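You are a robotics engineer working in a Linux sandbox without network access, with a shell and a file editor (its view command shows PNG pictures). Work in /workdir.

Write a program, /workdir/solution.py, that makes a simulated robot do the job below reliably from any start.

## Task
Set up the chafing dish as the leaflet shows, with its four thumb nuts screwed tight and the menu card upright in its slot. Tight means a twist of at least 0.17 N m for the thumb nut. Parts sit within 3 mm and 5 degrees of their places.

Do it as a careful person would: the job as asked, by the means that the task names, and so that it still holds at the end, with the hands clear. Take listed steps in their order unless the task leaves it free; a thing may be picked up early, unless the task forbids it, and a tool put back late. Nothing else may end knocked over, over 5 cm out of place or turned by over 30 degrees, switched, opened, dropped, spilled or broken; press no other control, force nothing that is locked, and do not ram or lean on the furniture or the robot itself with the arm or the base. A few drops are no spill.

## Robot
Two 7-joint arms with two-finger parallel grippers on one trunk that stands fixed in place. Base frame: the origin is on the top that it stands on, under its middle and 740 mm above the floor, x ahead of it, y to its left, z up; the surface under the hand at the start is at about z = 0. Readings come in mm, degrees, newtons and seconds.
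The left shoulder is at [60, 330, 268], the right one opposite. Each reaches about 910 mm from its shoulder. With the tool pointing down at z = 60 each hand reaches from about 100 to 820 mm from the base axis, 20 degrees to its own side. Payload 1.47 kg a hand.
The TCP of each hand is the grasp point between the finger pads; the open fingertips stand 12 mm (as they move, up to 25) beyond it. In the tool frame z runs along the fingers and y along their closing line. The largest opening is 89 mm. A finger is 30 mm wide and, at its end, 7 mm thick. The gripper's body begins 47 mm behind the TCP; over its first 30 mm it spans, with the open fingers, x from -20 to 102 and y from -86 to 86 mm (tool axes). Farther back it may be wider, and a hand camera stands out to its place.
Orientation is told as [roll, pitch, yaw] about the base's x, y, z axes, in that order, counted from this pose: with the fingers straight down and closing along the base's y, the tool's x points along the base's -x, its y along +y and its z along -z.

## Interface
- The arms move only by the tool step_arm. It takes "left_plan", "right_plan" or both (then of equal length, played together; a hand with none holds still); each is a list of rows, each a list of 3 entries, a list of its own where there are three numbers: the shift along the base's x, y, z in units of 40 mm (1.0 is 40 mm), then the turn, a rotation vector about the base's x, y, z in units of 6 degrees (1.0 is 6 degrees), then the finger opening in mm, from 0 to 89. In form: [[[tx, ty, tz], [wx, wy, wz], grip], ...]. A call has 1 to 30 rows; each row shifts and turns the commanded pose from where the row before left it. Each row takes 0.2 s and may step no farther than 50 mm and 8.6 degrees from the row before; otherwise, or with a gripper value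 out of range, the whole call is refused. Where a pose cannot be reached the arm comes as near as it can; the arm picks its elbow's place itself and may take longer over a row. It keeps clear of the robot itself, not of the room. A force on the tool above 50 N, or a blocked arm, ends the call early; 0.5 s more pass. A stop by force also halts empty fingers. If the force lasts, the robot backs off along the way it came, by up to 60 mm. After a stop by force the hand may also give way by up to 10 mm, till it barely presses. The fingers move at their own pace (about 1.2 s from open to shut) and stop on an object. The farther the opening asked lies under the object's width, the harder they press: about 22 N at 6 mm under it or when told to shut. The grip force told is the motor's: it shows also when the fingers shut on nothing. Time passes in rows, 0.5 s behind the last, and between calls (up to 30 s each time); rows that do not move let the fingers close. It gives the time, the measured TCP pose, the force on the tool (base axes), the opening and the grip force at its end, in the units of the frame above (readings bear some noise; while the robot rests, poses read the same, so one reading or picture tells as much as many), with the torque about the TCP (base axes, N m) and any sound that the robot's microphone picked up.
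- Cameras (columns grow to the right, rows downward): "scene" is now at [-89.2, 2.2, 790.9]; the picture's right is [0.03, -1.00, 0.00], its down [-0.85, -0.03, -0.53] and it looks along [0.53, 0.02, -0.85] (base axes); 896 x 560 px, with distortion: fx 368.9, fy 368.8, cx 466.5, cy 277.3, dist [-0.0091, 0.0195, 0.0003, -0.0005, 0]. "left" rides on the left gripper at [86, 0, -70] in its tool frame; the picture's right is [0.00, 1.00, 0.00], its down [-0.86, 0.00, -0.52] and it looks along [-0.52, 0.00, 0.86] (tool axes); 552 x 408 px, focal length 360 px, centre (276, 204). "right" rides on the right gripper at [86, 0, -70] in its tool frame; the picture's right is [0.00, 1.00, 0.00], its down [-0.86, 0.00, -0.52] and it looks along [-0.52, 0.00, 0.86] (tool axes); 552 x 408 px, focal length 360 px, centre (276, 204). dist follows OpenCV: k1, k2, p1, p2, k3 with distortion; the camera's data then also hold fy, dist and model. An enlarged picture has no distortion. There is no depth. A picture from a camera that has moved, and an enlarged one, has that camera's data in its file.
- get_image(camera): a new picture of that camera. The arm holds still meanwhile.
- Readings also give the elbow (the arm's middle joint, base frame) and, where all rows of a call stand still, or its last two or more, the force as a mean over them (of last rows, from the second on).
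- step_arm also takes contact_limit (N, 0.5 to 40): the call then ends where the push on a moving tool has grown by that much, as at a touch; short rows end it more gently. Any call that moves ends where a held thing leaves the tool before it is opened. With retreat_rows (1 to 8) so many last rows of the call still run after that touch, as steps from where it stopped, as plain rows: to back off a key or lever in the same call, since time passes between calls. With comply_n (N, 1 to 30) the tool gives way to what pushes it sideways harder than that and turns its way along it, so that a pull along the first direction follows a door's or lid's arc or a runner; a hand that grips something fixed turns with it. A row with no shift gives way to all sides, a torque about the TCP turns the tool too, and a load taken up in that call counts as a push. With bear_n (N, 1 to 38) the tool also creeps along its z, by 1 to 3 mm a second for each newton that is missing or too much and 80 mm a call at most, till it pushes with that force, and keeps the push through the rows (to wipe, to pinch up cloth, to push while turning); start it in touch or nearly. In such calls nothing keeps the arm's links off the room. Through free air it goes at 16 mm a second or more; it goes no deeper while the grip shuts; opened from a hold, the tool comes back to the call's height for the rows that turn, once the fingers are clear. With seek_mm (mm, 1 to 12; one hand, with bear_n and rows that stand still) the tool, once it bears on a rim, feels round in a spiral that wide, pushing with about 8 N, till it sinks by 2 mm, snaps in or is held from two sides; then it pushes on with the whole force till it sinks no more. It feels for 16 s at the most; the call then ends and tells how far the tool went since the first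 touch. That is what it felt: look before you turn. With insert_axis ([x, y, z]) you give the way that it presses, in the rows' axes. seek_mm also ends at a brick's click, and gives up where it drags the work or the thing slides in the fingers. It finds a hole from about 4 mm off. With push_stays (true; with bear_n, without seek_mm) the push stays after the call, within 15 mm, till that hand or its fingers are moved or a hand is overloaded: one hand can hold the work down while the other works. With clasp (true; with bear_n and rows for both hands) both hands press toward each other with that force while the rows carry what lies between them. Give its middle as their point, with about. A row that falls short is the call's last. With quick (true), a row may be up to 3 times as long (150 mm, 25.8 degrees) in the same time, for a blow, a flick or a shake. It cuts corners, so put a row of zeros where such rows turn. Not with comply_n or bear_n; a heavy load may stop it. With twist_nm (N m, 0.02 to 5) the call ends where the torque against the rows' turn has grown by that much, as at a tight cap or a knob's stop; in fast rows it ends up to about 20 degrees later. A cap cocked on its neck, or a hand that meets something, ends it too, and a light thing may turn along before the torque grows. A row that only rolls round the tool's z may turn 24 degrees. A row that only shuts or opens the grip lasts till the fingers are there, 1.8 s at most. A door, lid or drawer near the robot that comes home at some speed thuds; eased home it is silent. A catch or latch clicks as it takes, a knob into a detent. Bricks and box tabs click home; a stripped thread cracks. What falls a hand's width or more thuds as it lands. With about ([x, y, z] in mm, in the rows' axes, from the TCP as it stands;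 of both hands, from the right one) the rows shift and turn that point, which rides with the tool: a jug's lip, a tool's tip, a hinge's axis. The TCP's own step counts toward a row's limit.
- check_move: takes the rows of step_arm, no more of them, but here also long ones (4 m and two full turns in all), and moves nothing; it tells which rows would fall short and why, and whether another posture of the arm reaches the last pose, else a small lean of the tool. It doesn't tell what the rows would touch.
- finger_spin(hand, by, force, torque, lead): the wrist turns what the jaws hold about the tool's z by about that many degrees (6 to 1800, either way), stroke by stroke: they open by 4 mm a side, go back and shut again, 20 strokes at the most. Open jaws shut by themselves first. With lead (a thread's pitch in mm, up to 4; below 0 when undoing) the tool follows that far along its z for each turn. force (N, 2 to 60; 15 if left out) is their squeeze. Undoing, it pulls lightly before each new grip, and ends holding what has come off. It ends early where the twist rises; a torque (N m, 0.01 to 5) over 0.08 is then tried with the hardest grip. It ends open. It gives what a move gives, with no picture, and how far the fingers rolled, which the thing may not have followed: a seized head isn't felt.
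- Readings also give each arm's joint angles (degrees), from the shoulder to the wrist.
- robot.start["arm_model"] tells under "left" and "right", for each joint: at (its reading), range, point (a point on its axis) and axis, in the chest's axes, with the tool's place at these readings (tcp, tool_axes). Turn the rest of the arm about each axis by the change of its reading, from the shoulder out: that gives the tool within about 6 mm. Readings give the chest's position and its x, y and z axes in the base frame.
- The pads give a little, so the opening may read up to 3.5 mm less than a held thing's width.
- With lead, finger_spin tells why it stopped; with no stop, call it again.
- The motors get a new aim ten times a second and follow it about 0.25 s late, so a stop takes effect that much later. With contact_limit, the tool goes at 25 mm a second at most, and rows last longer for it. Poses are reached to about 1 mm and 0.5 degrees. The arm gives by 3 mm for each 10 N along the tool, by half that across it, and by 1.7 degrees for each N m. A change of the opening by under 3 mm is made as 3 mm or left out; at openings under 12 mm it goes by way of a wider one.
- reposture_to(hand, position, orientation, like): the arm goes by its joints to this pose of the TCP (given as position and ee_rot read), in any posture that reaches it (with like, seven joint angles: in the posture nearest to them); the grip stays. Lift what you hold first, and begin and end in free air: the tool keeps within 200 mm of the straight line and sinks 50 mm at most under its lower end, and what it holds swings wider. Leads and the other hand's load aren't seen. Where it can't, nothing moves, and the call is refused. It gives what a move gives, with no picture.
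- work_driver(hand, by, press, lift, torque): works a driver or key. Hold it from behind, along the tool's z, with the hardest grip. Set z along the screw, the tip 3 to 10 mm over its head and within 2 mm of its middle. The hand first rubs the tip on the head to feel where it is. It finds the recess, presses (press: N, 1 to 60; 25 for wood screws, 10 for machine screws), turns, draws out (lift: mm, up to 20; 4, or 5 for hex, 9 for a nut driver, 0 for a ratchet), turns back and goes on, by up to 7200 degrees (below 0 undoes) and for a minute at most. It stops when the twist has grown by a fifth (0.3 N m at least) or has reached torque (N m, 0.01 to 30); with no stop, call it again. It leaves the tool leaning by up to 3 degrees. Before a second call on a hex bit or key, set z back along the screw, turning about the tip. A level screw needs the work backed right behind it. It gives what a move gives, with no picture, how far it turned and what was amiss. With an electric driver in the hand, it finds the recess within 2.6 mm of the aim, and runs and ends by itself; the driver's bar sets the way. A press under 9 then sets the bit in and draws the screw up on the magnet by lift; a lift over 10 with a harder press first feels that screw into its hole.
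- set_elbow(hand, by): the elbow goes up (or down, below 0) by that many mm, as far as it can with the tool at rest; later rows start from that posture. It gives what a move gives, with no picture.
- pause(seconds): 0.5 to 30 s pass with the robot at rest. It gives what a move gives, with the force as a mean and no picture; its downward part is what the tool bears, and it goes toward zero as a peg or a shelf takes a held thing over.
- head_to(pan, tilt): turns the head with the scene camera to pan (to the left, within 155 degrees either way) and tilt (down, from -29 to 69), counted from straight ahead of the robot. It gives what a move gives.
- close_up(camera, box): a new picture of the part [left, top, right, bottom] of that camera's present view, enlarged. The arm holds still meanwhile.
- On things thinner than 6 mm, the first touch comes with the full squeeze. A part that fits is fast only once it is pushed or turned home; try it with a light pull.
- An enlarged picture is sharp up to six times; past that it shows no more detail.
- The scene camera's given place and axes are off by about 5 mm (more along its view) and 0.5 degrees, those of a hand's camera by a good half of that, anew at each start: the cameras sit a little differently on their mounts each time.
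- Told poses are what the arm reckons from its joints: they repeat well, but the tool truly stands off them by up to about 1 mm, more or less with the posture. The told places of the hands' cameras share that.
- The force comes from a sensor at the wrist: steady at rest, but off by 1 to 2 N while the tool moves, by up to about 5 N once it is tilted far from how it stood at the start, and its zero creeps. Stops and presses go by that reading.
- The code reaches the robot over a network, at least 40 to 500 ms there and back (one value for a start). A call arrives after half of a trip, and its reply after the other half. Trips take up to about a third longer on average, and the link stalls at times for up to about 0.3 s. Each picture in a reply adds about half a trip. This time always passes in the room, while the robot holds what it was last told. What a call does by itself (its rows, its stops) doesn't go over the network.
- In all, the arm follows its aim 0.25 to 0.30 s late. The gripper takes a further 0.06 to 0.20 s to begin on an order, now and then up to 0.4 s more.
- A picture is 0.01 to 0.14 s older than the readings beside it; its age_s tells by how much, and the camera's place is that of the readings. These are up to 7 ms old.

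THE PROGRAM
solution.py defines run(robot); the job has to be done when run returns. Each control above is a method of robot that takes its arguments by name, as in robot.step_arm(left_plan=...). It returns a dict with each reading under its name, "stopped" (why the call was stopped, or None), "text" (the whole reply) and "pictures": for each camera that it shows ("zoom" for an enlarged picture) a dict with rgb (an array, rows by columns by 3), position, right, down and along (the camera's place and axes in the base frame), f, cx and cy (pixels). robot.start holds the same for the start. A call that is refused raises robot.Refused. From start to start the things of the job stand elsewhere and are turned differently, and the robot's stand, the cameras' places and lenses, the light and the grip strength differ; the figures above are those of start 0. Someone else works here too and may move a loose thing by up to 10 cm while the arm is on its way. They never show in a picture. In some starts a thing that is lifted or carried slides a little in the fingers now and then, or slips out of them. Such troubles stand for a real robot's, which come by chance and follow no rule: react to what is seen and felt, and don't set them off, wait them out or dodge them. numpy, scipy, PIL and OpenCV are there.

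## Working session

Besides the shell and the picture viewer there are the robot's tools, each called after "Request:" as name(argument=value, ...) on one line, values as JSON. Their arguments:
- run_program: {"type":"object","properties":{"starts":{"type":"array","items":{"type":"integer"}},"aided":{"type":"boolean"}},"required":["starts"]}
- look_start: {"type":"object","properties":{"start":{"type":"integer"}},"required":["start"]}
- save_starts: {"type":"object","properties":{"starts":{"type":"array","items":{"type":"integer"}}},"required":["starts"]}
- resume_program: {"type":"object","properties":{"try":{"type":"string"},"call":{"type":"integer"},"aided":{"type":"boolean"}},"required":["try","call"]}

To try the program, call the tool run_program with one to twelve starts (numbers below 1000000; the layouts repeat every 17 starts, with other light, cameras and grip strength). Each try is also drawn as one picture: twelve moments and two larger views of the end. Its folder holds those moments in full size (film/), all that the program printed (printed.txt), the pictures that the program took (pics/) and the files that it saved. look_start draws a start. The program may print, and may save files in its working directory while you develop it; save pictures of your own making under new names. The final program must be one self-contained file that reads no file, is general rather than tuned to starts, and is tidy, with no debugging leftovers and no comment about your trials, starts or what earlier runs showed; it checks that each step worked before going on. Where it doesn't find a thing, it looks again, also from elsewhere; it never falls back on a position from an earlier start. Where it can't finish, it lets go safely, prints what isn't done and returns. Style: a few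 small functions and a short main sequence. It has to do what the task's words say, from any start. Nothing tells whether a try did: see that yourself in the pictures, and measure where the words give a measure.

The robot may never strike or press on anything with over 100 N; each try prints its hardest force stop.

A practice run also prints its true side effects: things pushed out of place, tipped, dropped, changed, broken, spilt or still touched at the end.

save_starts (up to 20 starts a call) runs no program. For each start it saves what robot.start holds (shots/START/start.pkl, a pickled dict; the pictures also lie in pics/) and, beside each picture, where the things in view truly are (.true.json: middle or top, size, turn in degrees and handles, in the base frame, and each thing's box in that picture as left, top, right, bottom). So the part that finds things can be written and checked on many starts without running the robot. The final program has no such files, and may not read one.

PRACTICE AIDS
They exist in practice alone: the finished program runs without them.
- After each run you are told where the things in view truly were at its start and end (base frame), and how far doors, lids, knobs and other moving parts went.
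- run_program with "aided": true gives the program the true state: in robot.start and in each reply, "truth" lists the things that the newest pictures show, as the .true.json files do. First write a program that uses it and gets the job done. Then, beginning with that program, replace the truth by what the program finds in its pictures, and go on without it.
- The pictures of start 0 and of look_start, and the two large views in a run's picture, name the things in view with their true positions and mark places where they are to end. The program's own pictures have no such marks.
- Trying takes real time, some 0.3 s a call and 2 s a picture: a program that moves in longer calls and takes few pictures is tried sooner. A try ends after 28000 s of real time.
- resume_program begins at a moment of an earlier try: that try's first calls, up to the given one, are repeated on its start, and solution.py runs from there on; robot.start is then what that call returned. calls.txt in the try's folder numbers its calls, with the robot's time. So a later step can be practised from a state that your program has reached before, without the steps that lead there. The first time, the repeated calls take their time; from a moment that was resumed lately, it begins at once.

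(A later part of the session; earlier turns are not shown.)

```bash
cd /workdir; cat ll.sh; W=175 sh ll.sh 044_start212 268 277; echo; W=175 sh ll.sh 044_start214 284 291; echo;  W=175 sh ll.sh 044_start218 244 252; echo; W=175 sh ll.sh 044_start220 269 277; echo; W=175 sh ll.sh 044_start224 305 313
```

```text
# ll.sh RUN FROM TO : compact log of calls FROM..TO
awk -v a=$2 -v b=$3 '/^#/{n=substr($1,2)+0} n>=a&&n<=b' /workdir/runs/$1/log.txt | sed -e 's/ *\(left\|right\) joints allow[^]]*\]//' -e 's/; the commanded pose is now the measured one//' -e 's/stopped in row \([0-9]*\) ([a-z]* hand):/STOP\1/' -e 's/the force on the tool changed by as much as was asked/touch/' -e 's/step_arm //' -e 's/reposture_to hand=/rep /' -e 's/pos=.*lik=//' -e 's/close_up camera=/pic /' -e 's/ box=.*//' -e 's/, / /g' -e 's/ M \[[^]]*\]//' -e 's/\/[0-9]* \[/ [/' -e 's/ [0-9.]*s$//' -e 's/  */ /g' | awk '/^#/{if(l)print l; l=$0; next} /^ t[0-9]/{l=l" ->"$0; next} {if(l)print l; l=""; print}END{if(l)print l}' | cut -c1-${W:-260}
#268 rep right [23 44 -20 78 40 46 -63]  -> t481.0 [760.5 -178.3 129.0] [0.0 24.0 -131.7] F [-0.1 -0.2 0.6] gap 70.4 0.1
#269 r=1x[0 0 0 0 0 0] g72  -> t482.0 [760.5 -178.4 128.7] [0.0 23.9 -131.8] F [-0.1 -0.1 0.5] gap 70.4 0.1
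#270 pic right
 fit pan frame 1 OK q0.80 n142 (866.0 -264.7 0.0|0.0 0.0 138.0) d [ 0.7 0.93 -0. ] [-0. -0. -0.] err[-0. -0.7 0. ] yaw0.0 tilt0
#271 r=4x[ 4.8 -0.5 -78.9 0.1 -0.1 -0.2] g56  -> t484.2 [765.1 -178.5 49.9] [0.0 23.9 -131.9] F [-0.3 -0.2 0.4] gap 55.2 0.0
#272 pic right
 fit pan frame 1 OK q0.92 n85 (865.9 -265.0 -0.0|0.0 0.0 138.0) d [-0.03 -0.25 -0. ] [-0. -0. -0.07] err[-0.1 -1. -0. ] yaw-0.0 tilt0
#273 r=2x[ 0.2 -0.6 -21.4 0.1 -0.1 -0.1] g56 contact_limit=6  -> t486.5 [765.4 -179.0 28.3] [0.0 24.0 -132.3] F [-0.2 -0.2 0.8] gap 55.2 0.1
#274 r=1x[0 0 0 0 0 0] g0  -> t488.7 [765.3 -178.8 28.4] [0.0 24.0 -132.3] F [-0.7 -0.1 1.0] gap 41.2 24.6
#275 pic right
 fit pan frame 1 OK q0.82 n76 (865.9 -265.0 0.0|0.0 0.0 137.9) d [ 0.14 -0.16 0.04] [-0.01 -0.01 -0.07] err[-0.1 -1. 0. ] yaw-0.1 tilt0
#276 r=3x[ 0. 0. 35. 0. 0. 0.] g0 contact_limit=30  -> t491.0 [765.3 -178.8 58.1] [0.3 24.2 -132.2] F [-0.2 -0.4 0.2] gap 18.0 1.5 STOP3 the held thing left the tool
== PRINT Trying again: the pan frame has slipped
#277 r=6x[0 0 0 0 0 0] g0  -> t493.1 [765.4 -178.8 58.2] [0.2 24.2 -132.2] F [-0.3 -0.2 0.5] gap 0.0 20.0

#284 pic right
 fit pan frame 1 OK q0.71 n153 (834.4 -288.2 0.0|-0.0 0.0 136.6) d [-0.41 1.24 -0. ] [-0. -0. 0.12] err[-0.6 -0.2 0. ] yaw-0.4 tilt0
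#285 r=4x[ -0.9 1.9 -79.3 0.1 0. 0.2] g56  -> t501.6 [737.7 -198.2 47.9] [0.1 11.8 -133.6] F [0.3 0.3 -0.3] gap 55.6 0.1
#286 pic right
 fit pan frame 1 OK q0.89 n93 (834.1 -288.3 0.0|-0.0 0.0 136.5) d [-0.28 -0.15 -0. ] [-0. -0. -0.08] err[-0.9 -0.3 0. ] yaw-0.5 tilt0
#287 r=2x[ -0.8 -0.4 -20.9 0.2 -0.1 0.1] g56 contact_limit=6  -> t503.4 [737.4 -197.8 27.4] [-0.2 12.2 -133.2] F [0.4 0.5 -0.2] gap 55.6 0.1
#288 r=1x[0 0 0 0 0 0] g0  -> t505.4 [737.0 -198.1 27.6] [-0.2 12.3 -133.4] F [-0.4 0.8 1.8] gap 40.8 27.4
#289 pic right
 fit pan frame 1 OK q0.81 n59 (834.2 -288.0 0.0|0.0 0.0 136.6) d [0.29 0.15 0. ] [-0. -0. 0.11] err[0.2 0. 0. ] yaw-0.4 tilt0
#290 r=3x[ 0. 0. 35. 0. 0. 0.] g0 contact_limit=30  -> t507.4 [736.3 -198.4 57.1] [-0.3 12.2 -133.4] F [0.0 0.5 -0.1] gap 27.6 1.0 STOP3 the held thing left the tool
== PRINT Trying again: the pan frame has slipped
#291 r=6x[0 0 0 0 0 0] g0  -> t509.3 [736.6 -198.4 57.4] [-0.3 12.2 -133.4] F [0.0 0.5 -0.6] gap 0.0 22.7

#244 pic right
 fit pan frame 1 OK q0.87 n75 (900.2 -285.4 0.0|0.0 0.0 135.3) d [ 0.22 0.03 -0. ] [-0. -0. -0.04] err[ 0.2 -0.4 0. ] yaw0.3 tilt0
#245 r=2x[ 0.9 0.3 -21.7 -0.3 -0.1 -0. ] g56 contact_limit=6  -> t386.0 [804.9 -192.8 26.7] [0.0 11.8 -134.6] F [0.0 -0.4 0.2] gap 55.2 0.1
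#246 r=1x[0 0 0 0 0 0] g0  -> t388.0 [804.9 -192.9 26.6] [0.1 11.8 -134.6] F [-0.2 -0.1 0.4] gap 40.8 22.9
#247 pic right
 fit pan frame 1 OK q0.84 n54 (900.1 -285.9 -0.0|0.0 -0.0 135.2) d [ 0.31 -0.88 -0.02] [ 0.01 0.01 -0.11] err[ 0.1 -0.9 -0. ] yaw0.2 tilt0
#248 r=3x[ 0. 0. 35. 0. 0. 0.] g0 contact_limit=30  -> t391.2 [804.8 -193.1 61.4] [0.0 11.9 -134.6] F [0.3 -0.6 -3.3] gap 41.2 23.7
#249 rep right [8 65 2 40 6 65 -40]  -> t392.6 [803.1 -191.9 96.2] [0.2 12.3 -134.1] F [0.5 -0.3 -2.8] gap 41.2 22.6
#250 rep right [14 50 1 61 -37 55 17]  -> t394.6 [811.2 -232.3 158.1] [25.1 17.0 -157.0] F [0.3 1.0 0.4] gap 6.8 1.6 stopped (right hand): the held thing left the tool
#251 r=6x[0 0 0 0 0 0] g0  -> t397.4 [809.8 -232.9 156.0] [25.1 16.8 -157.1] F [0.4 -0.7 0.1] gap 0.0 18.7
== PRINT Trying again: the pan frame has slipped
#252 rep right [26 -16 -45 105 -11 85 0]  -> t400.4 [442.5 -522.3 370.0] [-0.1 1.4 162.7] F [0.6 -0.7 0.2] gap 0.0 18.8

#269 r=2x[ -0.8 -0. -21.6 -0.4 -0.1 -0.3] g56 contact_limit=6  -> t477.3 [768.2 -198.0 27.1] [0.1 11.8 -137.4] F [-0.3 0.0 0.4] gap 55.6 0.1
#270 r=1x[0 0 0 0 0 0] g0  -> t479.6 [768.2 -198.3 27.2] [0.1 11.8 -137.4] F [-0.3 -0.1 0.2] gap 40.8 27.0
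#271 pic right
 fit pan frame 1 OK q0.80 n61 (859.9 -293.3 0.0|0.0 0.0 132.6) d [-0.22 0.17 0.04] [-0.01 -0.01 -0.13] err[-0.1 0.7 0. ] yaw-0.4 tilt0
#272 r=3x[ 0. 0. 35. 0. 0. 0.] g0 contact_limit=30  -> t482.4 [768.1 -197.9 61.7] [0.4 11.9 -137.3] F [-0.5 0.0 -3.2] gap 40.8 26.2
#273 rep right [8 51 1 66 7 53 -38]  -> t483.9 [765.7 -197.0 93.8] [0.2 11.9 -137.0] F [0.3 -0.1 -2.4] gap 40.8 26.3
#274 rep right [15 40 1 78 -38 50 21]  -> t486.3 [762.0 -229.1 163.9] [28.8 15.9 -160.1] F [-0.2 -0.2 -3.3] gap 42.0 27.0
#275 rep right [21 29 0 90 -82 48 80]  -> t487.8 [765.4 -232.9 192.9] [33.5 25.4 -164.0] F [-0.5 -1.3 -1.5] gap 12.8 1.8 heard: thud stopped (right hand): the held thing left 
#276 r=6x[0 0 0 0 0 0] g0  -> t489.9 [765.2 -229.8 195.4] [33.3 25.5 -163.8] F [-0.4 0.1 0.3] gap 0.0 22.1
== PRINT Trying again: the pan frame has slipped
#277 rep right [26 -16 -45 105 -11 85 0]  -> t491.9 [440.8 -523.8 369.8] [-0.5 1.7 162.6] F [-0.9 -0.2 0.3] gap 0.0 21.7

#305 r=2x[ -0.9 -0.6 -20.8 -0.1 0.1 -0.3] g56 contact_limit=6  -> t501.0 [720.8 -243.5 28.6] [-0.1 24.0 -130.2] F [0.2 0.2 1.3] gap 55.6 0.1
#306 r=1x[0 0 0 0 0 0] g0  -> t502.9 [720.7 -243.7 29.3] [-0.1 23.9 -130.2] F [-0.2 0.4 0.9] gap 40.7 25.9
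#307 pic right
 fit pan frame 1 OK q0.80 n56 (825.4 -325.6 0.1|0.0 0.0 140.0) d [ 0.71 -0.08 0.1 ] [-0.03 -0.03 -0.01] err[1.4 1.4 0.1] yaw-0.0 tilt0
#308 r=3x[ 0. 0. 35. 0. 0. 0.] g0 contact_limit=30  -> t505.0 [720.1 -243.6 63.7] [-0.2 23.9 -130.3] F [0.4 0.3 -3.1] gap 41.2 25.9
#309 rep right [23 40 -24 92 53 44 -81]  -> t506.3 [718.9 -231.5 92.6] [-1.7 26.1 -129.7] F [-0.4 0.1 -2.3] gap 41.2 25.7
#310 rep right [28 34 -28 96 11 37 -33]  -> t508.1 [716.1 -296.1 133.8] [15.1 10.9 -146.2] F [0.6 0.1 -2.8] gap 41.6 26.2
#311 rep right [34 28 -32 100 -32 29 15]  -> t509.6 [731.0 -312.5 183.9] [29.0 18.4 -153.2] F [0.7 -0.1 0.8] gap 9.7 1.8 heard: thud stopped (right hand): the held thing left 
#312 r=6x[0 0 0 0 0 0] g0  -> t511.4 [730.5 -314.2 182.6] [29.0 18.3 -153.4] F [0.7 0.0 1.2] gap 0.0 20.9
== PRINT Trying again: the pan frame has slipped
#313 rep right [26 -16 -45 105 -11 85 0]  -> t513.5 [440.8 -523.5 369.7] [-0.4 1.6 162.8] F [0.2 0.2 0.3] gap 0.0 21.1
```

```bash
cd /workdir; cat src/e_robot.py
```

```text
# ---------------------------------------------------------------- the robot

SWIVELS = (0, -20, 20, -30, -40, 40, -50, -60, 60)
STRIDE = np.array([60, 90, 70, 90, 50, 70, 110])     # the most that each joint turns in one move
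PARKED = np.array([26, -16, -45, 105, -11, 85, 0.0])


@dataclass
class Access:
    """A way to a tool pose: the posture in which the arm arrives over it."""
    cost: float
    joints: np.ndarray


class Arm:
    def __init__(self, cell, name):
        self.cell, self.name, self.side = cell, name, SIDES[name]
        self.mount, self.opening, self.width = EYE, 89, 0
        self.load, self.carried = None, EYE             # the part in the hand, and its pose in the tool's frame

    def read(self, what):
        return np.array(self.cell.state[f"{self.name}_{what}"], float)

    @property
    def tool(self):
        return pose(*self.read("position"), *self.read("ee_rot")[::-1]) @ DOWN

    @property
    def joints(self):
        return self.read("joint angles")

    @property
    def grips(self):
        return self.read("finger_gap") > self.width - 2.5

    @property
    def solids(self):
        balls = placed_balls(self.side, self.joints, np.vstack([ARM_BALLS, hand_balls(self.opening)[-8:]]))
        return [(shifted(EYE, *centre), np.full(3, 0.8 * radius)) for centre, radius in zip(*balls)]

    @property
    def fingers(self):
        return finger_solids(self.tool, self.read("finger_gap"))

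    def room(self, but=()):
        others = [solid for arm in self.cell.arms if arm is not self for solid in arm.solids]
        return Room(FURNITURE + others + self.cell.solids(but=(self.load, *but)))

    def order(self, control, **arguments):
        reply = self.cell.call(control, **{name: value for name, value in arguments.items() if value is not None})
        if self.load:
            self.load.pose = self.tool @ self.carried
            if not self.grips:
                raise Trouble(f"the {self.load.kind.name} has slipped")
        return reply

    def slide(self, T, gap=None, pace=20, pivot=None, **options):
        """Takes the tool to pose T, the TCP or `pivot` going straight; tells why it was stopped, if it was."""
        self.opening = self.opening if gap is None else float(np.clip(gap, 0, 89))
        shift, turn = T[:3, 3] - self.tool[:3, 3], turn_between(self.tool, T)
        count = int(np.clip(np.ceil(max(norm(shift) / pace, norm(turn) / 3)), 1, 30))
        if pivot is not None:
            shift, options["about"] = apply(T @ inv(self.tool), pivot) - pivot, (pivot - self.tool[:3, 3]).tolist()
        rows = [[(shift / 40 / count).tolist(), (turn / 6 / count).tolist(), self.opening]] * count
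        return self.order("step_arm", **{f"{self.name}_plan": rows}, **options)["stopped"]

    def stay(self, count=1, gap=None, **options):
        """Rows that stand still, to work the fingers or to press."""
        self.opening = self.opening if gap is None else float(np.clip(gap, 0, 89))
        return self.order("step_arm", **{f"{self.name}_plan": [[[0, 0, 0], [0, 0, 0], self.opening]] * count}, **options)

    def access(self, T, gap, rise, room, margin=0.3):
        """The best posture for coming down to tool pose T from `rise` above it; None if there is none."""
        hand, play, ways = hand_balls(gap), np.inf, []
        for height in np.unique(np.linspace(0, rise, 5)):
            play = min(play, room.clearance(apply(backed(T, height), hand[:, 1:4]), hand[:, 4]))
            if play <= margin:
                return None
        for swivel in SWIVELS:
            low = solve_joints(self.side, T, swivel)
            high = None if low is None else solve_joints(self.side, backed(T, rise), swivel, low)
            if high is not None:
                free = min(room.clearance(*placed_balls(self.side, joints, ARM_BALLS)) for joints in (low, high))
                strain = max(0, 65 - min(low[3], high[3])) + max(0, abs(low[6]) - 120) / 3 + max(0, 30 - low[5])
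                cramp = 6 * max(0, 2.5 - play) + max(0, 40 - free) / 2 + 8 * max(0, 12 - free)
                if free > -6:
                    ways.append(Access(abs(swivel) / 4 + strain / 2 + cramp, high))
                if free > 40:
                    break
        return min(ways, key=lambda way: way.cost, default=None)

    def route(self, goal):
        """Postures that lead from here to `goal`, with the hand and its load well clear of things; None if none do."""
        room, start = self.room(), self.joints
        hand = np.vstack([hand_balls(self.opening)] + ([load_balls(self.load.kind, self.carried)] if self.load else []))
        lifts = sorted(product((0, 3, 7, 12, 22, 40), repeat=2), key=sum)
        for margin, rolls_late, (first, last) in product((25, 12, 3, -8), (False, True), lifts):
            balls = np.vstack([ARM_BALLS + [0, 0, 0, 0, min(margin, 0)], hand + [0, 0, 0, 0, max(margin, 1)]])
            unrolled = np.r_[goal[:6], start[6]] if rolls_late else goal
            path = [start, raised(start, first), raised(unrolled, last), raised(goal, last), goal]
            steps = list(enumerate(postures_along(path, [2.5] * 6 + [8])[:-1]))
            caught = room.clearance(*placed_balls(self.side, start, balls)) - 3 if margin < 0 else 0
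            if all(room.clearance(*placed_balls(self.side, joints, balls)) > min(0, caught + 2 * i)
                   for i, joints in steps[::3] + steps):
                return postures_along(path, STRIDE)
        return None

    def reposture(self, joints, halvings=2):
        """Goes to the posture, in halves if the robot finds no way there in one go."""
        T = link_frames(self.side, joints)[TOOL]
        angles = Rotation.from_matrix((T @ DOWN)[:3, :3]).as_euler("xyz", degrees=True)
        try:
            stopped = self.order("reposture_to", hand=self.name, position=T[:3, 3].tolist(),
                                 orientation=angles.tolist(), like=joints.tolist())["stopped"]
            if stopped:
                raise Trouble(f"the {self.name} arm was stopped: {stopped}")
        except Refusal:
            if not halvings:
                raise
            for half in ((self.joints + joints) / 2, joints):
                self.reposture(half, halvings - 1)

    def travel(self, goal):
        route = self.route(goal)
        if route is None:
            raise Trouble(f"the {self.name} arm has no free path")
        for joints in route:
            self.reposture(joints)

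    @property
    def parked(self):
        return distance(self.tool, link_frames(self.side, PARKED)[TOOL]) < 10

    def park(self):
        if not self.parked:
            self.travel(PARKED)
            self.stay(gap=max(self.opening, 70))

    def look(self, points=None):
        """A picture from this hand, enlarged on the points if any are given."""
        box = zoom_box(self.tool @ CAMERA, 360, np.array([276, 204]), np.array([552, 408]), points)
        data = self.order("close_up", camera=self.name, box=box)["pictures"]["zoom"]
        return Picture(data, self.mount, self.fingers)

    def viewpoint(self, point, span, yaws=range(0, 360, 30), facing=(0, 0, 0)):
        """A posture that has the camera look down at the point from `span` away; None if there is none."""
        room, ways = self.room(), []
        for slant, yaw in product((15, 30, 0, 45), yaws):
            eye = pose(*point, yaw, 31.1 - slant) @ DOWN @ CAMERA
            eye[:3, 3] = point - span * eye[:3, 2]
            way = self.access(eye @ inv(CAMERA), 89, 0, room)
            if way and room.clearance(*placed_balls(self.side, way.joints, hand_balls(89))) > 25:
                poor_view = abs(slant - 15) / 2 - 15 * pose(yaw=yaw)[:3, 0] @ facing
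                ways.append((way.cost + poor_view + abs(way.joints - self.joints).max() / 20, way.joints))
        ways = sorted(ways, key=itemgetter(0))[:4]
        return next((joints for _, joints in ways if self.route(joints) is not None), None)


def zoom_box(eye, f, centre, size, points):
    """The part of a camera's view that holds the points."""
    if points is None:
        return [0, 0, *size.tolist()]
    local = apply(inv(eye), points)
    pixels = (local[:, :2] / np.maximum(local[:, 2:], 1) * f + centre).clip(0, size)
    half = size / 2 * np.clip(((np.ptp(pixels, axis=0) + 16) / size).max(), 0.25, 1)
    middle = ((pixels.min(0) + pixels.max(0)) / 2).clip(half, size - half)
    return [*(middle - half).tolist(), *(middle + half).tolist()]


class Cell:
    """The robot, and what it knows of the things on the table."""

    def __init__(self, robot):
        self.robot, self.state, self.parts = robot, dict(robot.start), []
        self.arms = [Arm(self, name) for name in SIDES]
        self.mount, self.head = EYE, robot.start["pictures"]["scene"]
        self.before = None                              # the last picture of the table with nothing amiss
        self.spots = []                                 # the loose parts as they stood at first

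    def call(self, control, **arguments):
        try:
            reply = getattr(self.robot, control)(**arguments)
        except self.robot.Refused as refusal:
            raise Refusal(f"{control} was refused: {refusal}") from None
        self.state.update(reply)
        return reply

    @property
    def tray(self):
        return self.of(TRAY)[0]

    def of(self, kind):
        return [part for part in self.parts if part.kind is kind]

    def group(self, part):
        """The parts that move as one with this part, the lowest first."""
        return [part.root] + [other for other in self.parts if other.base and other.root is part.root]

    def solids(self, but=()):
        return [solid for part in self.parts if part not in but for solid in part.solids]

    def park(self, but=None):
        for arm in self.arms:
            if arm is not but:
                arm.park()

    def look(self, points):
        """A picture from the head, enlarged on the points."""
        head = self.head
        box = zoom_box(from_axes(head["right"], head["down"], head["along"], head["position"]), head["f"],
                       np.array([head["cx"], head["cy"]]), np.array(head["rgb"].shape[1::-1]), points)
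        data = self.call("close_up", camera="scene", box=box)["pictures"]["zoom"]
        return Picture(data, self.mount, [solid for arm in self.arms for solid in arm.solids + arm.fingers])
```

```bash
cd /workdir; for r in runs/03[1-9]_start* runs/04*_start*; do f=$r/log.txt; [ -f $f ] || continue; a=$(grep -c 'PRINT.*pan frame has slipped' $f); b=$(grep -c 'PRINT.*prised' $f); d=$(grep -c 'DONE.*frame' $f); i=$(grep -c 'INJECT.*frame' $f); g=$(grep -m1 -o 'gap 4[01]\.[0-9] [12][0-9]\.[0-9]' $f); echo -n "$(basename $r | sed s/_start/:/) s$a p$b d$d i$i ${g##* } | "; done; echo; cat src/b_parts.py | sed -n 1,200p
```

```text
031:0 s2 p0 d1 i0 21.8 | 031:103 s1 p0 d1 i0 28.1 | 031:104 s0 p0 d1 i0 27.3 | 031:108 s1 p0 d1 i0 27.7 | 034:136 s0 p0 d1 i0 28.3 | 034:139 s1 p0 d1 i0 25.5 | 034:143 s0 p0 d1 i0 27.8 | 034:144 s0 p0 d1 i0 27.7 | 034:145 s0 p0 d1 i0 27.4 | 034:148 s0 p0 d1 i0 27.8 | 034:149 s0 p0 d1 i0 24.8 | 034:150 s1 p0 d1 i0 28.0 | 035:144 s0 p0 d0 i0  | 036:156 s0 p0 d1 i0 27.5 | 036:157 s0 p0 d1 i0 27.5 | 036:159 s0 p0 d1 i0 27.3 | 036:160 s0 p0 d1 i0 26.7 | 036:161 s0 p0 d1 i0 27.6 | 036:163 s0 p0 d1 i0 27.7 | 036:169 s0 p0 d1 i0 27.0 | 036:170 s0 p0 d1 i0 27.8 | 039:171 s0 p0 d1 i0 28.1 | 039:173 s0 p0 d1 i0 27.9 | 039:175 s0 p0 d1 i0 27.6 | 039:177 s0 p0 d1 i0 28.0 | 039:178 s0 p0 d1 i0 27.5 | 039:180 s0 p0 d0 i0  | 039:183 s0 p0 d1 i0 28.0 | 039:187 s0 p0 d1 i0 27.4 | 040:188 s0 p0 d1 i0 27.8 | 040:190 s0 p0 d1 i0 25.3 | 040:191 s0 p0 d1 i0 27.3 | 040:193 s0 p0 d1 i0 27.4 | 040:196 s0 p0 d1 i0 27.4 | 040:198 s0 p0 d1 i0 27.6 | 042:1 s0 p0 d0 i0  | 043:199 s0 p0 d1 i0 24.7 | 043:200 s0 p0 d1 i0 27.4 | 043:203 s0 p0 d1 i0 21.1 | 043:204 s0 p0 d1 i0 28.2 | 043:209 s0 p0 d1 i0 27.6 | 043:211 s1 p0 d1 i0 26.5 | 044:212 s1 p0 d1 i0 24.6 | 044:213 s0 p0 d1 i0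 28.2 | 044:214 s1 p0 d1 i0 28.1 | 044:215 s0 p0 d1 i0 24.2 | 044:216 s0 p0 d0 i0  | 044:217 s0 p0 d1 i0 27.3 | 044:218 s2 p0 d1 i0 22.9 | 044:220 s1 p0 d1 i0 27.0 | 044:221 s0 p0 d1 i0 27.5 | 044:222 s0 p0 d1 i0 27.4 | 044:223 s0 p0 d1 i0 27.6 | 044:224 s2 p0 d1 i0 25.9 | 
# ---------------------------------------------------------------- the kit

GREY, YELLOW = 0, 1


def edge_rows(points, tangents, sign, channel):
    """Edge samples; sign tells whether the inside is higher (1) or lower (-1) in the channel, or either (0)."""
    tangents = tangents / norm(tangents, axis=1)[:, None]
    return np.c_[points, tangents, np.full(len(points), sign), np.full(len(points), channel)]


def outline(corners, count, sign, channel=GREY):
    """Samples spread evenly round a polygon that runs anticlockwise as the camera sees it."""
    sides = np.roll(corners, -1, 0) - corners
    lengths = norm(sides, axis=1)
    along = (np.arange(count) + 0.5) / count * lengths.sum()
    i = np.searchsorted(lengths.cumsum(), along)
    part = 1 - (lengths.cumsum()[i] - along) / lengths[i]
    return edge_rows(corners[i] + part[:, None] * sides[i], sides[i], sign, channel)


def oblong(width, depth, z, x=0, y=0):
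    return np.array([[x + a * width / 2, y + b * depth / 2, z] for a, b in ((-1, -1), (1, -1), (1, 1), (-1, 1))])


def slim_outline(width, depth, z, sign, channel=GREY, y=0):
    """Samples round a slim oblong, with enough of them on its ends."""
    return outline(oblong(2 * depth, depth, z, y=y), 24, sign, channel) * np.r_[width / depth / 2, np.ones(7)]


def circle(radius, z, x=0, y=0):
    a = np.radians(np.arange(0, 360, 10))
    return np.c_[x + radius * np.cos(a), y + radius * np.sin(a), np.full(len(a), z)]


def rounded(width, depth, z, radius):
    ring = circle(radius, z)
    return ring + np.sign(ring.round(6)) * [width / 2 - radius, depth / 2 - radius, 0]


def block(width, depth, foot, top, x=0, y=0, frame=EYE):
    return frame @ pose(x, y, (foot + top) / 2), np.array([width, depth, top - foot]) / 2


def disc(radius, foot, top, x=0):
    return [block(1.9 * radius, 1.1 * radius, foot, top, frame=pose(x, yaw=yaw)) for yaw in (0, 60, 120)]


def walls(width, depth, thick, foot, top, x=0, y=0):
    return ([block(thick, depth, foot, top, x + s * (width - thick) / 2, y) for s in (-1, 1)]
            + [block(width, thick, foot, top, x, y + s * (depth - thick) / 2) for s in (-1, 1)])


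@dataclass(eq=False)
class Hold:
    """A way to take a part: the tool's pose in the part's frame, and the width between the pads."""
    grasp: np.ndarray
    width: float
    cost: float
    berth: float = 14                               # the fingers come down open by this much more
    entry: float = 0                                # the hand goes in and out by this much along its fingers

    @property
    def outside(self):
        return self.grasp @ pose(z=-self.entry)


@dataclass(eq=False)
class Kind:
    name: str
    size: float
    period: int                                     # it looks the same after this turn; 0 if round
    edges: list
    solids: list
    hulls: list = field(default_factory=list)       # convex bodies seen by their silhouettes
    holds: list = field(default_factory=list)
    drags: list = field(default_factory=list)       # holds for sliding it along
    twins: list = field(default_factory=list)       # poses in which it looks nearly the same
    topples: int = 40                               # the most that it may lean after a fall
    droop: float = 0                                # how far its free end may sag in the fingers
    vague: float = 1                                # its true edges may lie this far from the ones given
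    tint: float = -1                                # the least yellowness of its middle

    @property
    def box(self):
        """The middle and the half sizes of a box round it."""
        corners = Part(self, EYE).corners
        return (corners.min(0) + corners.max(0)) / 2, np.ptp(corners, axis=0) / 2

    @property
    def span(self):
        return 2 * norm(self.box[1])


@dataclass(eq=False)
class Part:
    kind: Kind
    pose: np.ndarray
    base: "Part" = None                             # the part that it sits in or on
    lost: bool = False
    nudges: int = 0

    @property
    def root(self):
        return self.base.root if self.base else self

    @property
    def solids(self):
        return [(self.pose @ frame, half) for frame, half in self.kind.solids]

    @property
    def corners(self):
        return np.vstack([apply(frame, list(product(*zip(-half, half)))) for frame, half in self.solids])

    @property
    def middle(self):
        return apply(self.pose, self.kind.box[0])

    def moved(self, move):
        return Part(self.kind, move @ self.pose)


def turns_of(kind):
    """The turns about its upright axis after which a part looks the same."""
    return range(0, 360, kind.period or 15)


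def nearest_like(kind, T, near):
    """Of the poses in which a part looks as it does at T, the one that is turned least from `near`."""
    return min((T @ pose(yaw=yaw) for yaw in turns_of(kind)), key=lambda like: norm(turn_between(like, near)))


def fingertip(gap):
    """How far the fingertips stand beyond the TCP at this opening."""
    return np.sqrt(55 ** 2 - (gap / 2 - 9) ** 2) - 30


def pad_reach(tilt):
    """How far a tilted pad reaches under its middle."""
    return 15 * (abs(np.cos(np.radians(tilt))) + abs(np.sin(np.radians(tilt))))


def hold_at(pads, width, cost):
    return Hold(pads @ DOWN @ pose(z=15 - fingertip(width)), width, cost)


def from_above(x, y, low, yaw, width, cost=0):
    """Holds at several tilts, in which the fingers reach down to the level `low`."""
    return [hold_at(pose(x, y, low + pad_reach(tilt), yaw, tilt), width, cost + 0.8 * abs(tilt))
            for tilt in range(-48, 49, 12)]


def all_round(low, width, step=15, cost=0):
    return [hold for yaw in range(0, 360, step) for hold in from_above(0, 0, low, yaw, width, cost)]


def both_ways(x, y, low, yaw, width, cost=0):
    return [hold for s in (-1, 1) for flip in (0, 180) for hold in from_above(s * x, s * y, low, yaw + flip, width, cost)]


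def slanted(levels, tilt, width):
    """Holds that keep the fingers off the table when the part lies on its +x side."""
    return [hold_at(pose(min(0, width / 2 - 1 - pad_reach(tilt)), 0, z, 0, tilt + more) @ pose(yaw=flip), width,
                    45 + 4 * i + abs(more) / 2)
            for i, z in enumerate(levels) for more in (0, -8, 8) for flip in (0, 180)]


def varied(holds, move=EYE, cost=0, berth=14):
    return [Hold(move @ hold.grasp, hold.width, hold.cost + cost, berth) for hold in holds]


def tight(holds, move=EYE, cost=0):
    """The holds, and at a higher cost the same with the fingers barely open."""
    return varied(holds, move, cost) + varied(holds, move, cost + 25, 8)


def lying(width, levels, length=None):
    """Holds for taking a part that lies on its +x side out of a tight place: across it, or by its ends."""
    low = max(1.5, width / 2 - 10)
    holds = both_ways(0, 0, low, 0, width)[:18] + (both_ways(0, 0, low, 90, length)[:18] if length else [])
    return [hold for z in levels for hold in tight(holds, pose(width / 2, 0, z, pitch=-90), 100 + abs(z - levels[0]))]


def upside_down(level, width):
    """Holds for laying a round part that stands on its head on its side."""
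    return [hold for yaw in range(0, 360, 30) for hold in varied(slanted([level], -135, width), pose(yaw=yaw))]


def scooping(nut):
    """Holds for taking a nut, however it lies, out of a tight place; the flatter ones reach in under the frame."""
    floor = inv(nut.pose) @ pose(*nut.middle[:2], max(0, nut.corners[:, 2].min()))
    return [replace(hold_at(floor @ pose(yaw=yaw) @ pose(off, 0, 3 + pad_reach(tilt), 0, tilt), 22,
                            100 + 0.8 * abs(tilt) + 4 * abs(off)), entry=abs(tilt))
            for yaw, tilt, off in product(range(0, 360, 15), range(-48, 73, 12), (0, -7, 7))]


SOCKETS = [(137 * a, 60 * b) for a, b in CORNERS]
SLOT = pose(0, -102, 12)
BOARD = pose(roll=60) @ pose(y=151.5)
FLANGE = outline(oblong(236, 166, 46), 140, 1)
```

```bash
cd /workdir; for r in runs/03[1-9]_start* runs/04*_start*; do f=$r/log.txt; [ -f $f ] || continue; n=${r##*start}; echo -n "$(basename $r | sed s/_start/:/) L$((n%17)) "; grep -E 'PLAN pan frame|PRINT.*pan frame has slipped' $f | sed -e 's/.*PLAN pan frame \([lr]\)[a-z]* \([0-9]*\) (\([-0-9.]*\) \([-0-9.]*\) [-0-9.]*|[-0-9.]* \([-0-9]*\)[.0-9]* \([-0-9]*\).*/\1\2:\3,t\5,\6/' -e 's/.*slipped/SLIP/' | tr '\n' ' ' | cut -c1-150; echo; done | grep -v '^$'; sed -n 200,289p src/b_parts.py
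```

```text
031:0 L0 r85:132.2,t24,90 r88:132.2,t24,90 r61:132.2,t24,90 r53:132.2,t24,90 r48:132.2,t12,90 r54:132.2,t24,90 r36:132.2,t12,90 r63:132.2,t12,90 r59:132.2,t12,
031:103 L1 r15:-132.2,t0,90 r15:-132.2,t0,90 SLIP l25:-132.2,t0,-90 
031:104 L2 r37:132.2,t24,90 r39:132.2,t24,90 r34:132.2,t24,90 r25:132.2,t12,90 r22:132.2,t12,90 r23:132.2,t12,90 r27:132.2,t12,90 r28:132.2,t12,90 r19:132.2,t12,
031:108 L6 r116:132.2,t24,90 r95:132.2,t12,90 r95:132.2,t24,90 r183:132.2,t36,90 r125:132.2,t36,90 r87:132.2,t24,90 SLIP l10:-132.2,t0,90 
034:136 L0 r90:132.2,t24,90 r87:132.2,t24,90 r56:132.2,t24,90 r53:132.2,t24,90 r50:132.2,t12,90 r53:132.2,t24,90 r36:132.2,t12,90 r63:132.2,t12,90 r64:132.2,t24,
034:139 L3 == NO PLAN pan frame (493.8 -147.1 112.0|-0.0 0.0 132.5) 1.1 r268:132.2,t36,90 r110:132.2,t24,90 r116:132.2,t24,90 r130:132.2,t24,90 == NO PLAN pan fr
034:143 L7 r145:132.2,t24,90 r122:132.2,t24,90 r97:132.2,t24,90 r84:132.2,t24,90 r81:132.2,t24,90 r89:132.2,t24,90 r109:132.2,t24,90 r91:132.2,t12,90 r78:132.2,t
034:144 L8 r95:132.2,t12,90 r104:132.2,t24,90 == NO PLAN pan frame (540.4 -116.7 112.0|0.0 0.0 140.7) 0.5 r95:132.2,t12,90 
034:145 L9 r49:132.2,t24,90 r50:132.2,t24,90 r40:132.2,t12,90 r32:132.2,t12,90 r30:132.2,t12,90 r30:132.2,t12,90 r35:132.2,t12,90 r36:132.2,t12,90 r28:132.2,t12,
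034:148 L12 r83:132.2,t36,90 r83:132.2,t36,90 r58:132.2,t24,90 r51:132.2,t24,90 r50:132.2,t24,90 r51:132.2,t24,90 r56:132.2,t24,90 r52:132.2,t24,90 r40:132.2,t12,
034:149 L13 r8:-132.2,t0,90 r8:-132.2,t0,90 
034:150 L14 r29:132.2,t12,90 r29:132.2,t12,90 SLIP r36:132.2,t24,90 r36:132.2,t24,90 
035:144 L8 
036:156 L3 r231:132.2,t24,90 r231:132.2,t24,90 == NO PLAN pan frame (487.4 -151.7 112.0|0.0 -0.0 132.0) 2.5 == NO PLAN pan frame (487.4 -151.7 112.0|0.0 -0.0 132
036:157 L4 r152:132.2,t24,90 r152:132.2,t24,90 r222:132.2,t48,90 r227:132.2,t48,90 r202:132.2,t48,90 r157:132.2,t24,90 r109:132.2,t24,90 r77:132.2,t24,90 r63:132
036:159 L6 r174:132.2,t24,90 r174:132.2,t24,90 == NO PLAN pan frame (531.3 -101.6 112.0|0.0 -0.0 133.4) 3.2 == NO PLAN pan frame (531.3 -101.6 112.0|0.0 -0.0 133
036:160 L7 r193:132.2,t24,90 r193:132.2,t24,90 == NO PLAN pan frame (525.0 -102.7 112.0|0.0 -0.0 136.4) 1.4 == NO PLAN pan frame (525.0 -102.7 112.0|0.0 -0.0 136
036:161 L8 r80:132.2,t24,90 r80:132.2,t24,90 r186:132.2,t24,90 r169:132.2,t24,90 r125:132.2,t24,90 r88:132.2,t24,90 == NO PLAN pan frame (532.7 -122.4 112.0|0.0 
036:163 L10 r214:132.2,t48,90 r214:132.2,t48,90 == NO PLAN pan frame (536.9 -125.1 112.0|0.0 -0.0 135.1) 2.2 == NO PLAN pan frame (536.9 -125.1 112.0|0.0 -0.0 135
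036:169 L16 r49:132.2,t24,90 r49:132.2,t24,90 r137:132.2,t24,90 r116:132.2,t24,90 r81:132.2,t24,90 r52:132.2,t24,90 r45:132.2,t24,90 r41:132.2,t12,90 r35:132.2,t1
036:170 L0 r136:132.2,t24,90 r136:132.2,t24,90 r231:132.2,t48,90 r212:132.2,t48,90 r175:132.2,t48,90 r134:132.2,t24,90 r98:132.2,t24,90 r73:132.2,t24,90 r62:132.
039:171 L1 r14:-132.2,t0,90 r14:-132.2,t0,90 r14:-132.2,t0,90 
039:173 L3 r436:132.2,t36,90 r436:132.2,t36,90 == NO PLAN pan frame (487.1 -152.5 112.0|0.0 0.0 132.0) 1.0 == NO PLAN pan frame (487.1 -152.5 112.0|0.0 0.0 132.0
039:175 L5 r36:-132.2,t0,90 r36:-132.2,t0,90 r36:-132.2,t0,90 
039:177 L7 r181:132.2,t24,90 r181:132.2,t24,90 == NO PLAN pan frame (496.7 -179.2 112.0|0.0 -0.0 136.5) 0.9 r260:132.2,t48,90 r213:132.2,t48,90 r173:132.2,t24,90
039:178 L8 r91:132.2,t24,90 r91:132.2,t24,90 r182:132.2,t48,90 r179:132.2,t24,90 r136:132.2,t24,90 r138:132.2,t24,90 == NO PLAN pan frame (535.9 -121.8 112.0|-0.
039:180 L10 
039:183 L13 r8:-132.2,t0,90 r8:-132.2,t0,90 r8:-132.2,t0,90 
039:187 L0 r138:132.2,t24,90 r138:132.2,t24,90 r232:132.2,t48,90 r214:132.2,t48,90 r177:132.2,t48,90 r132:132.2,t24,90 r96:132.2,t24,90 r69:132.2,t24,90 r72:132.
040:188 L1 r14:-132.2,t0,90 r14:-132.2,t0,90 r14:-132.2,t0,90 
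040:190 L3 r429:132.2,t36,90 r429:132.2,t36,90 == NO PLAN pan frame (487.8 -151.0 112.0|-0.0 -0.0 132.2) 1.0 == NO PLAN pan frame (487.8 -151.0 112.0|-0.0 -0.0 1
040:191 L4 r150:132.2,t24,90 r150:132.2,t24,90 r221:132.2,t48,90 r226:132.2,t48,90 r201:132.2,t48,90 r156:132.2,t24,90 r108:132.2,t24,90 r97:132.2,t24,90 r76:132
040:193 L6 r172:132.2,t24,90 r172:132.2,t24,90 == NO PLAN pan frame (531.8 -100.9 112.0|-0.0 -0.0 133.4) 0.9 == NO PLAN pan frame (531.8 -100.9 112.0|-0.0 -0.0 1
040:196 L9 r49:132.2,t24,90 r49:132.2,t24,90 r127:132.2,t24,90 r118:132.2,t24,90 r82:132.2,t24,90 r50:132.2,t24,90 r47:132.2,t24,90 r32:132.2,t12,90 r36:132.2,t1
040:198 L11 r116:132.2,t24,90 r116:132.2,t24,90 r216:132.2,t24,90 r208:132.2,t24,90 r167:132.2,t24,90 r118:132.2,t24,90 r75:132.2,t24,90 r52:132.2,t12,90 r53:132.
042:1 L1 
043:199 L12 r113:132.2,t36,90 r113:132.2,t36,90 r214:132.2,t36,90 r200:132.2,t36,90 r161:132.2,t36,90 r111:132.2,t36,90 r83:132.2,t24,90 r62:132.2,t24,90 r54:132.
043:200 L13 r8:-132.2,t0,90 r8:-132.2,t0,90 r8:-132.2,t0,90 
043:203 L16 r54:132.2,t24,90 r54:132.2,t24,90 r157:132.2,t24,90 r136:132.2,t24,90 r82:132.2,t24,90 r55:132.2,t24,90 r46:132.2,t24,90 r42:132.2,t12,90 r38:132.2,t1
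043:204 L0 r129:132.2,t24,90 r129:132.2,t24,90 r224:132.2,t48,90 r205:132.2,t48,90 r167:132.2,t48,90 r132:132.2,t24,90 r92:132.2,t24,90 r64:132.2,t24,90 r67:132.
043:209 L5 r33:-132.2,t0,90 r33:-132.2,t0,90 r33:-132.2,t0,90 
043:211 L7 r192:132.2,t24,90 r192:132.2,t24,90 == NO PLAN pan frame (525.1 -101.7 112.0|0.0 0.0 136.8) 1.2 == NO PLAN pan frame (525.1 -101.7 112.0|0.0 0.0 136.8
044:212 L8 r89:132.2,t24,90 r89:132.2,t24,90 r183:132.2,t48,90 r176:132.2,t24,90 r134:132.2,t24,90 r136:132.2,t24,90 == NO PLAN pan frame (533.7 -123.7 112.0|-0.
044:213 L9 r49:132.2,t24,90 r49:132.2,t24,90 r130:132.2,t24,90 r121:132.2,t24,90 r85:132.2,t24,90 r50:132.2,t24,90 r47:132.2,t24,90 r32:132.2,t12,90 r37:132.2,t1
044:214 L10 r211:132.2,t24,90 r211:132.2,t24,90 == NO PLAN pan frame (516.9 -125.5 112.0|0.0 0.0 135.0) 3.2 == NO PLAN pan frame (516.9 -125.5 112.0|0.0 0.0 135.0
044:215 L11 r120:132.2,t24,90 r120:132.2,t24,90 r221:132.2,t24,90 r214:132.2,t24,90 r174:132.2,t24,90 r123:132.2,t24,90 r80:132.2,t24,90 r52:132.2,t12,90 r54:132.
044:216 L12 
044:217 L13 r8:-132.2,t0,90 r8:-132.2,t0,90 r8:-132.2,t0,90 
044:218 L14 r30:132.2,t12,90 r30:132.2,t12,90 r30:132.2,t12,90 SLIP == NO PLAN pan frame (529.3 -125.5 112.0|-0.0 -0.0 130.6) 2.3 r93:132.2,t36,90 r30:132.2,t12,9
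044:220 L16 r54:132.2,t24,90 r54:132.2,t24,90 r158:132.2,t24,90 r138:132.2,t24,90 r82:132.2,t24,90 r55:132.2,t24,90 r46:132.2,t24,90 r42:132.2,t12,90 r38:132.2,t1
044:221 L0 r134:132.2,t24,90 r134:132.2,t24,90 r229:132.2,t48,90 r210:132.2,t48,90 r171:132.2,t48,90 r136:132.2,t24,90 r96:132.2,t24,90 r65:132.2,t24,90 r71:132.
044:222 L1 r14:-132.2,t0,90 r14:-132.2,t0,90 r14:-132.2,t0,90 
044:223 L2 r37:132.2,t24,90 r37:132.2,t24,90 r37:132.2,t24,90 
044:224 L3 r440:132.2,t36,90 r440:132.2,t36,90 == NO PLAN pan frame (488.7 -152.3 112.0|0.0 -0.0 132.1) 3.3 == NO PLAN pan frame (488.7 -152.3 112.0|0.0 -0.0 132
FLANGE = outline(oblong(236, 166, 46), 140, 1)
KNURL = np.vstack([edge_rows(circle(12.4, z), circle(0, 1), 0, GREY) for z in (2.5, 5, 7.5, 10)]
                  + [outline(circle(radius, 0), 24, 0) for radius in (2.8, 3.5, 4.2)])
CAN_UPENDED = pose(z=39.5, roll=180)

TRAY = Kind(
    "burner tray", 310, 360,
    edges=[outline(oblong(310, 202, 12, y=-11), 144, 1), slim_outline(80, 12.8, 24, 1, YELLOW, -102)]
    + [outline(oblong(16.6, 16.6, 34, x, y), 8, -1) for x, y in SOCKETS]
    + [outline(circle(30.5, 24, x), 12, -1) for x in (-55, 55)],
    solids=[block(310, 202, 0, 12, y=-11)] + walls(80, 12.8, 4, 12, 24, y=-102)
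    + [wall for x, y in SOCKETS for wall in walls(24.6, 24.6, 4, 12, 34, x, y)],
    drags=both_ways(0, 0, 14, 90, 56), twins=[pose(y=-22, yaw=180)])
CAN = Kind(
    "fuel can", 58, 0,
    edges=[outline(circle(27.75, 39.8), 36, 0), outline(circle(29.4, 4.5), 32, -1, YELLOW),
           outline(circle(29.4, 35), 32, 1, YELLOW)],
    solids=disc(29, 0, 40),
    holds=all_round(17, 58) + slanted([21], -90, 58) + lying(58, [21], 42) + upside_down(4, 58)
    + tight(all_round(17, 58, 30), pose(z=42, roll=180), 100),
    topples=100)
LEG = Kind(
    "leg", 60, 90,
    edges=[outline(oblong(15.7, 15.7, 100), 20, 0)],
    hulls=[(np.r_[oblong(15.8, 15.8, 0), oblong(15.8, 15.8, 100)], 40, 0, GREY),
           (np.r_[circle(3.1, 104), circle(3.1, 120.2), circle(2.1, 121.2)], 12, 0, GREY)],
    solids=[block(16, 16, 0, 100), block(6, 6, 100, 121)],
    holds=all_round(64, 16, 90) + all_round(79, 16, 90, 6) + slanted([80, 95, 62], -45, 16)
    + slanted([50, 25, 75], -90, 16) + lying(16, [50, 30, 70, 10, 90]),
    twins=[pose(yaw=30), pose(yaw=60), pose(z=100, roll=180)], topples=120)
FRAME = Kind(
    "pan frame", 306, 180,
    edges=[outline(oblong(306, 178, 12), 160, 1), outline(oblong(223, 153, 12), 120, -1)]
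    + [outline(circle(3.9, 12, x, y), 8, -1) for x, y in SOCKETS],
    solids=[block(41.5, 178, 0, 12, x=s * 132.25) for s in (-1, 1)]
    + [block(223, 12.5, 0, 12, y=s * 82.75) for s in (-1, 1)],
    holds=[hold for (low, cost), off in product(((-8, 0), (0.7, 4)), (0, -12, 12))
           for hold in both_ways(132.25, off, low, 90, 41.5, cost + 2 * abs(off))
           + both_ways(off, 82.75, low, 0, 12.5, cost + 2 * abs(off) + 50)],
    drags=[hold for off in (0, -30, 30, -60, 60) for hold in both_ways(132.25, off, 3, 90, 41.5, abs(off) / 6)],
    topples=64)
NUT = Kind(
    "thumb nut", 25, 0,
    edges=[outline(circle(10.65, 17.25), 16, 0), outline(circle(12.15, 12.45), 16, 0), outline(circle(4.4, 0), 12, 0)],
    hulls=[(np.r_[circle(12.3, 0), circle(12.3, 12.45), circle(10.65, 17.25), circle(3, 20)], 32, 1, YELLOW)],
    solids=disc(12.5, 0, 12.5) + disc(10.7, 12.5, 17.5),
    holds=all_round(2.5, 24.5) + slanted([18], -45, 24.5) + slanted([7], -90, 24.5) + upside_down(-2.5, 24.5),
    twins=[pose(z=20, roll=180)], topples=180, tint=0.33)
PAN = Kind(
    "water pan", 236, 180,
    edges=[FLANGE[abs(FLANGE[:, 1]) > 26], outline(rounded(215.4, 145.4, 46, 5), 100, -1)],
    solids=walls(220, 150, 3, 0, 43) + walls(236, 166, 11, 43, 46) + [block(220, 150, 0, 3)]
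    + [block(4, 50, 46, 70, x=s * 116) for s in (-1, 1)],
    holds=both_ways(116, 0, 48, 90, 4),
    drags=both_ways(116, 0, 48, 90, 4) + both_ways(0, 77.5, 34, 0, 11, 10), topples=88, droop=70)
DISH = Kind(
    "food dish", 138, 180,
    edges=[outline(rounded(95, 131, 63.5, 7), 56, -1)],
    hulls=[(np.r_[rounded(99, 135, 4, 9), rounded(101.5, 137.5, 63.5, 10)], 72, 1, GREY)],
    solids=walls(102, 138, 3.5, 0, 64) + [block(102, 138, 0, 3)],
    holds=both_ways(49, 0, 46, 90, 4) + both_ways(0, 67, 46, 0, 4, 30)
    + [hold for a, b in CORNERS for hold in from_above(49 * a, 43 * b, 46, 90 * b, 4, 8)],
    drags=both_ways(0, 67, 50, 0, 4), topples=88)
LID = Kind(
    "dish lid", 138, 180,
    edges=[outline(oblong(100, 138, 10.5), 72, 1)],
    hulls=[(np.r_[circle(12, 20), circle(12, 30)], 20, -1, GREY)],
    solids=[block(100, 138, 8, 11), block(90, 126, 0, 8)] + disc(12, 11, 31),
    holds=all_round(14, 24), drags=all_round(14, 24), topples=64)
CARD = Kind(
    "menu card", 70, 180,
    edges=[slim_outline(69, 4, 55, 1)],
    hulls=[(np.r_[oblong(70, 4, 0), oblong(70, 4, 55)], 48, 1, GREY)],
    solids=[block(70, 4, 0, 55)],
    holds=varied(all_round(43, 4, 180) + all_round(46, 4, 180, 10) + all_round(49, 4, 180, 30), berth=30))
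RACK = Kind(
    "rack", 320, 360,
    edges=[outline(oblong(190, 36, 25, x=-75), 60, 1), outline(oblong(130, 36, 5, x=85), 40, 1)],
    solids=[block(320, 36, 0, 5, x=-10), block(190, 36, 5, 25, x=-75), block(86, 18, 5, 17, x=95)],
    twins=[pose(-150, yaw=180)])
EASEL, TIPPED_EASEL = EASELS = [Kind(
    "leaflet", 426, 360,
    edges=[outline(apply(T @ BOARD, oblong(426, 304, 0)), 72, 1), outline(apply(T, oblong(426, 192, 3, y=96.5)), 48, 1)],
    solids=[block(426, 304, -3, 0, frame=T @ BOARD), block(426, 192, 0, 3, y=96.5, frame=T)],
    vague=6) for T in (pose(y=-96.5), pose(y=-132, roll=-98.9) @ pose(y=-193))]

IN_RACK = [Part(CARD, pose(95, 0, 5))] + [Part(LEG, pose(-50 * i, 0, 5)) for i in range(4)]
KIT = {TRAY: 1, RACK: 1, FRAME: 1, PAN: 1, DISH: 2, LID: 2, CAN: 2, NUT: 4}
```

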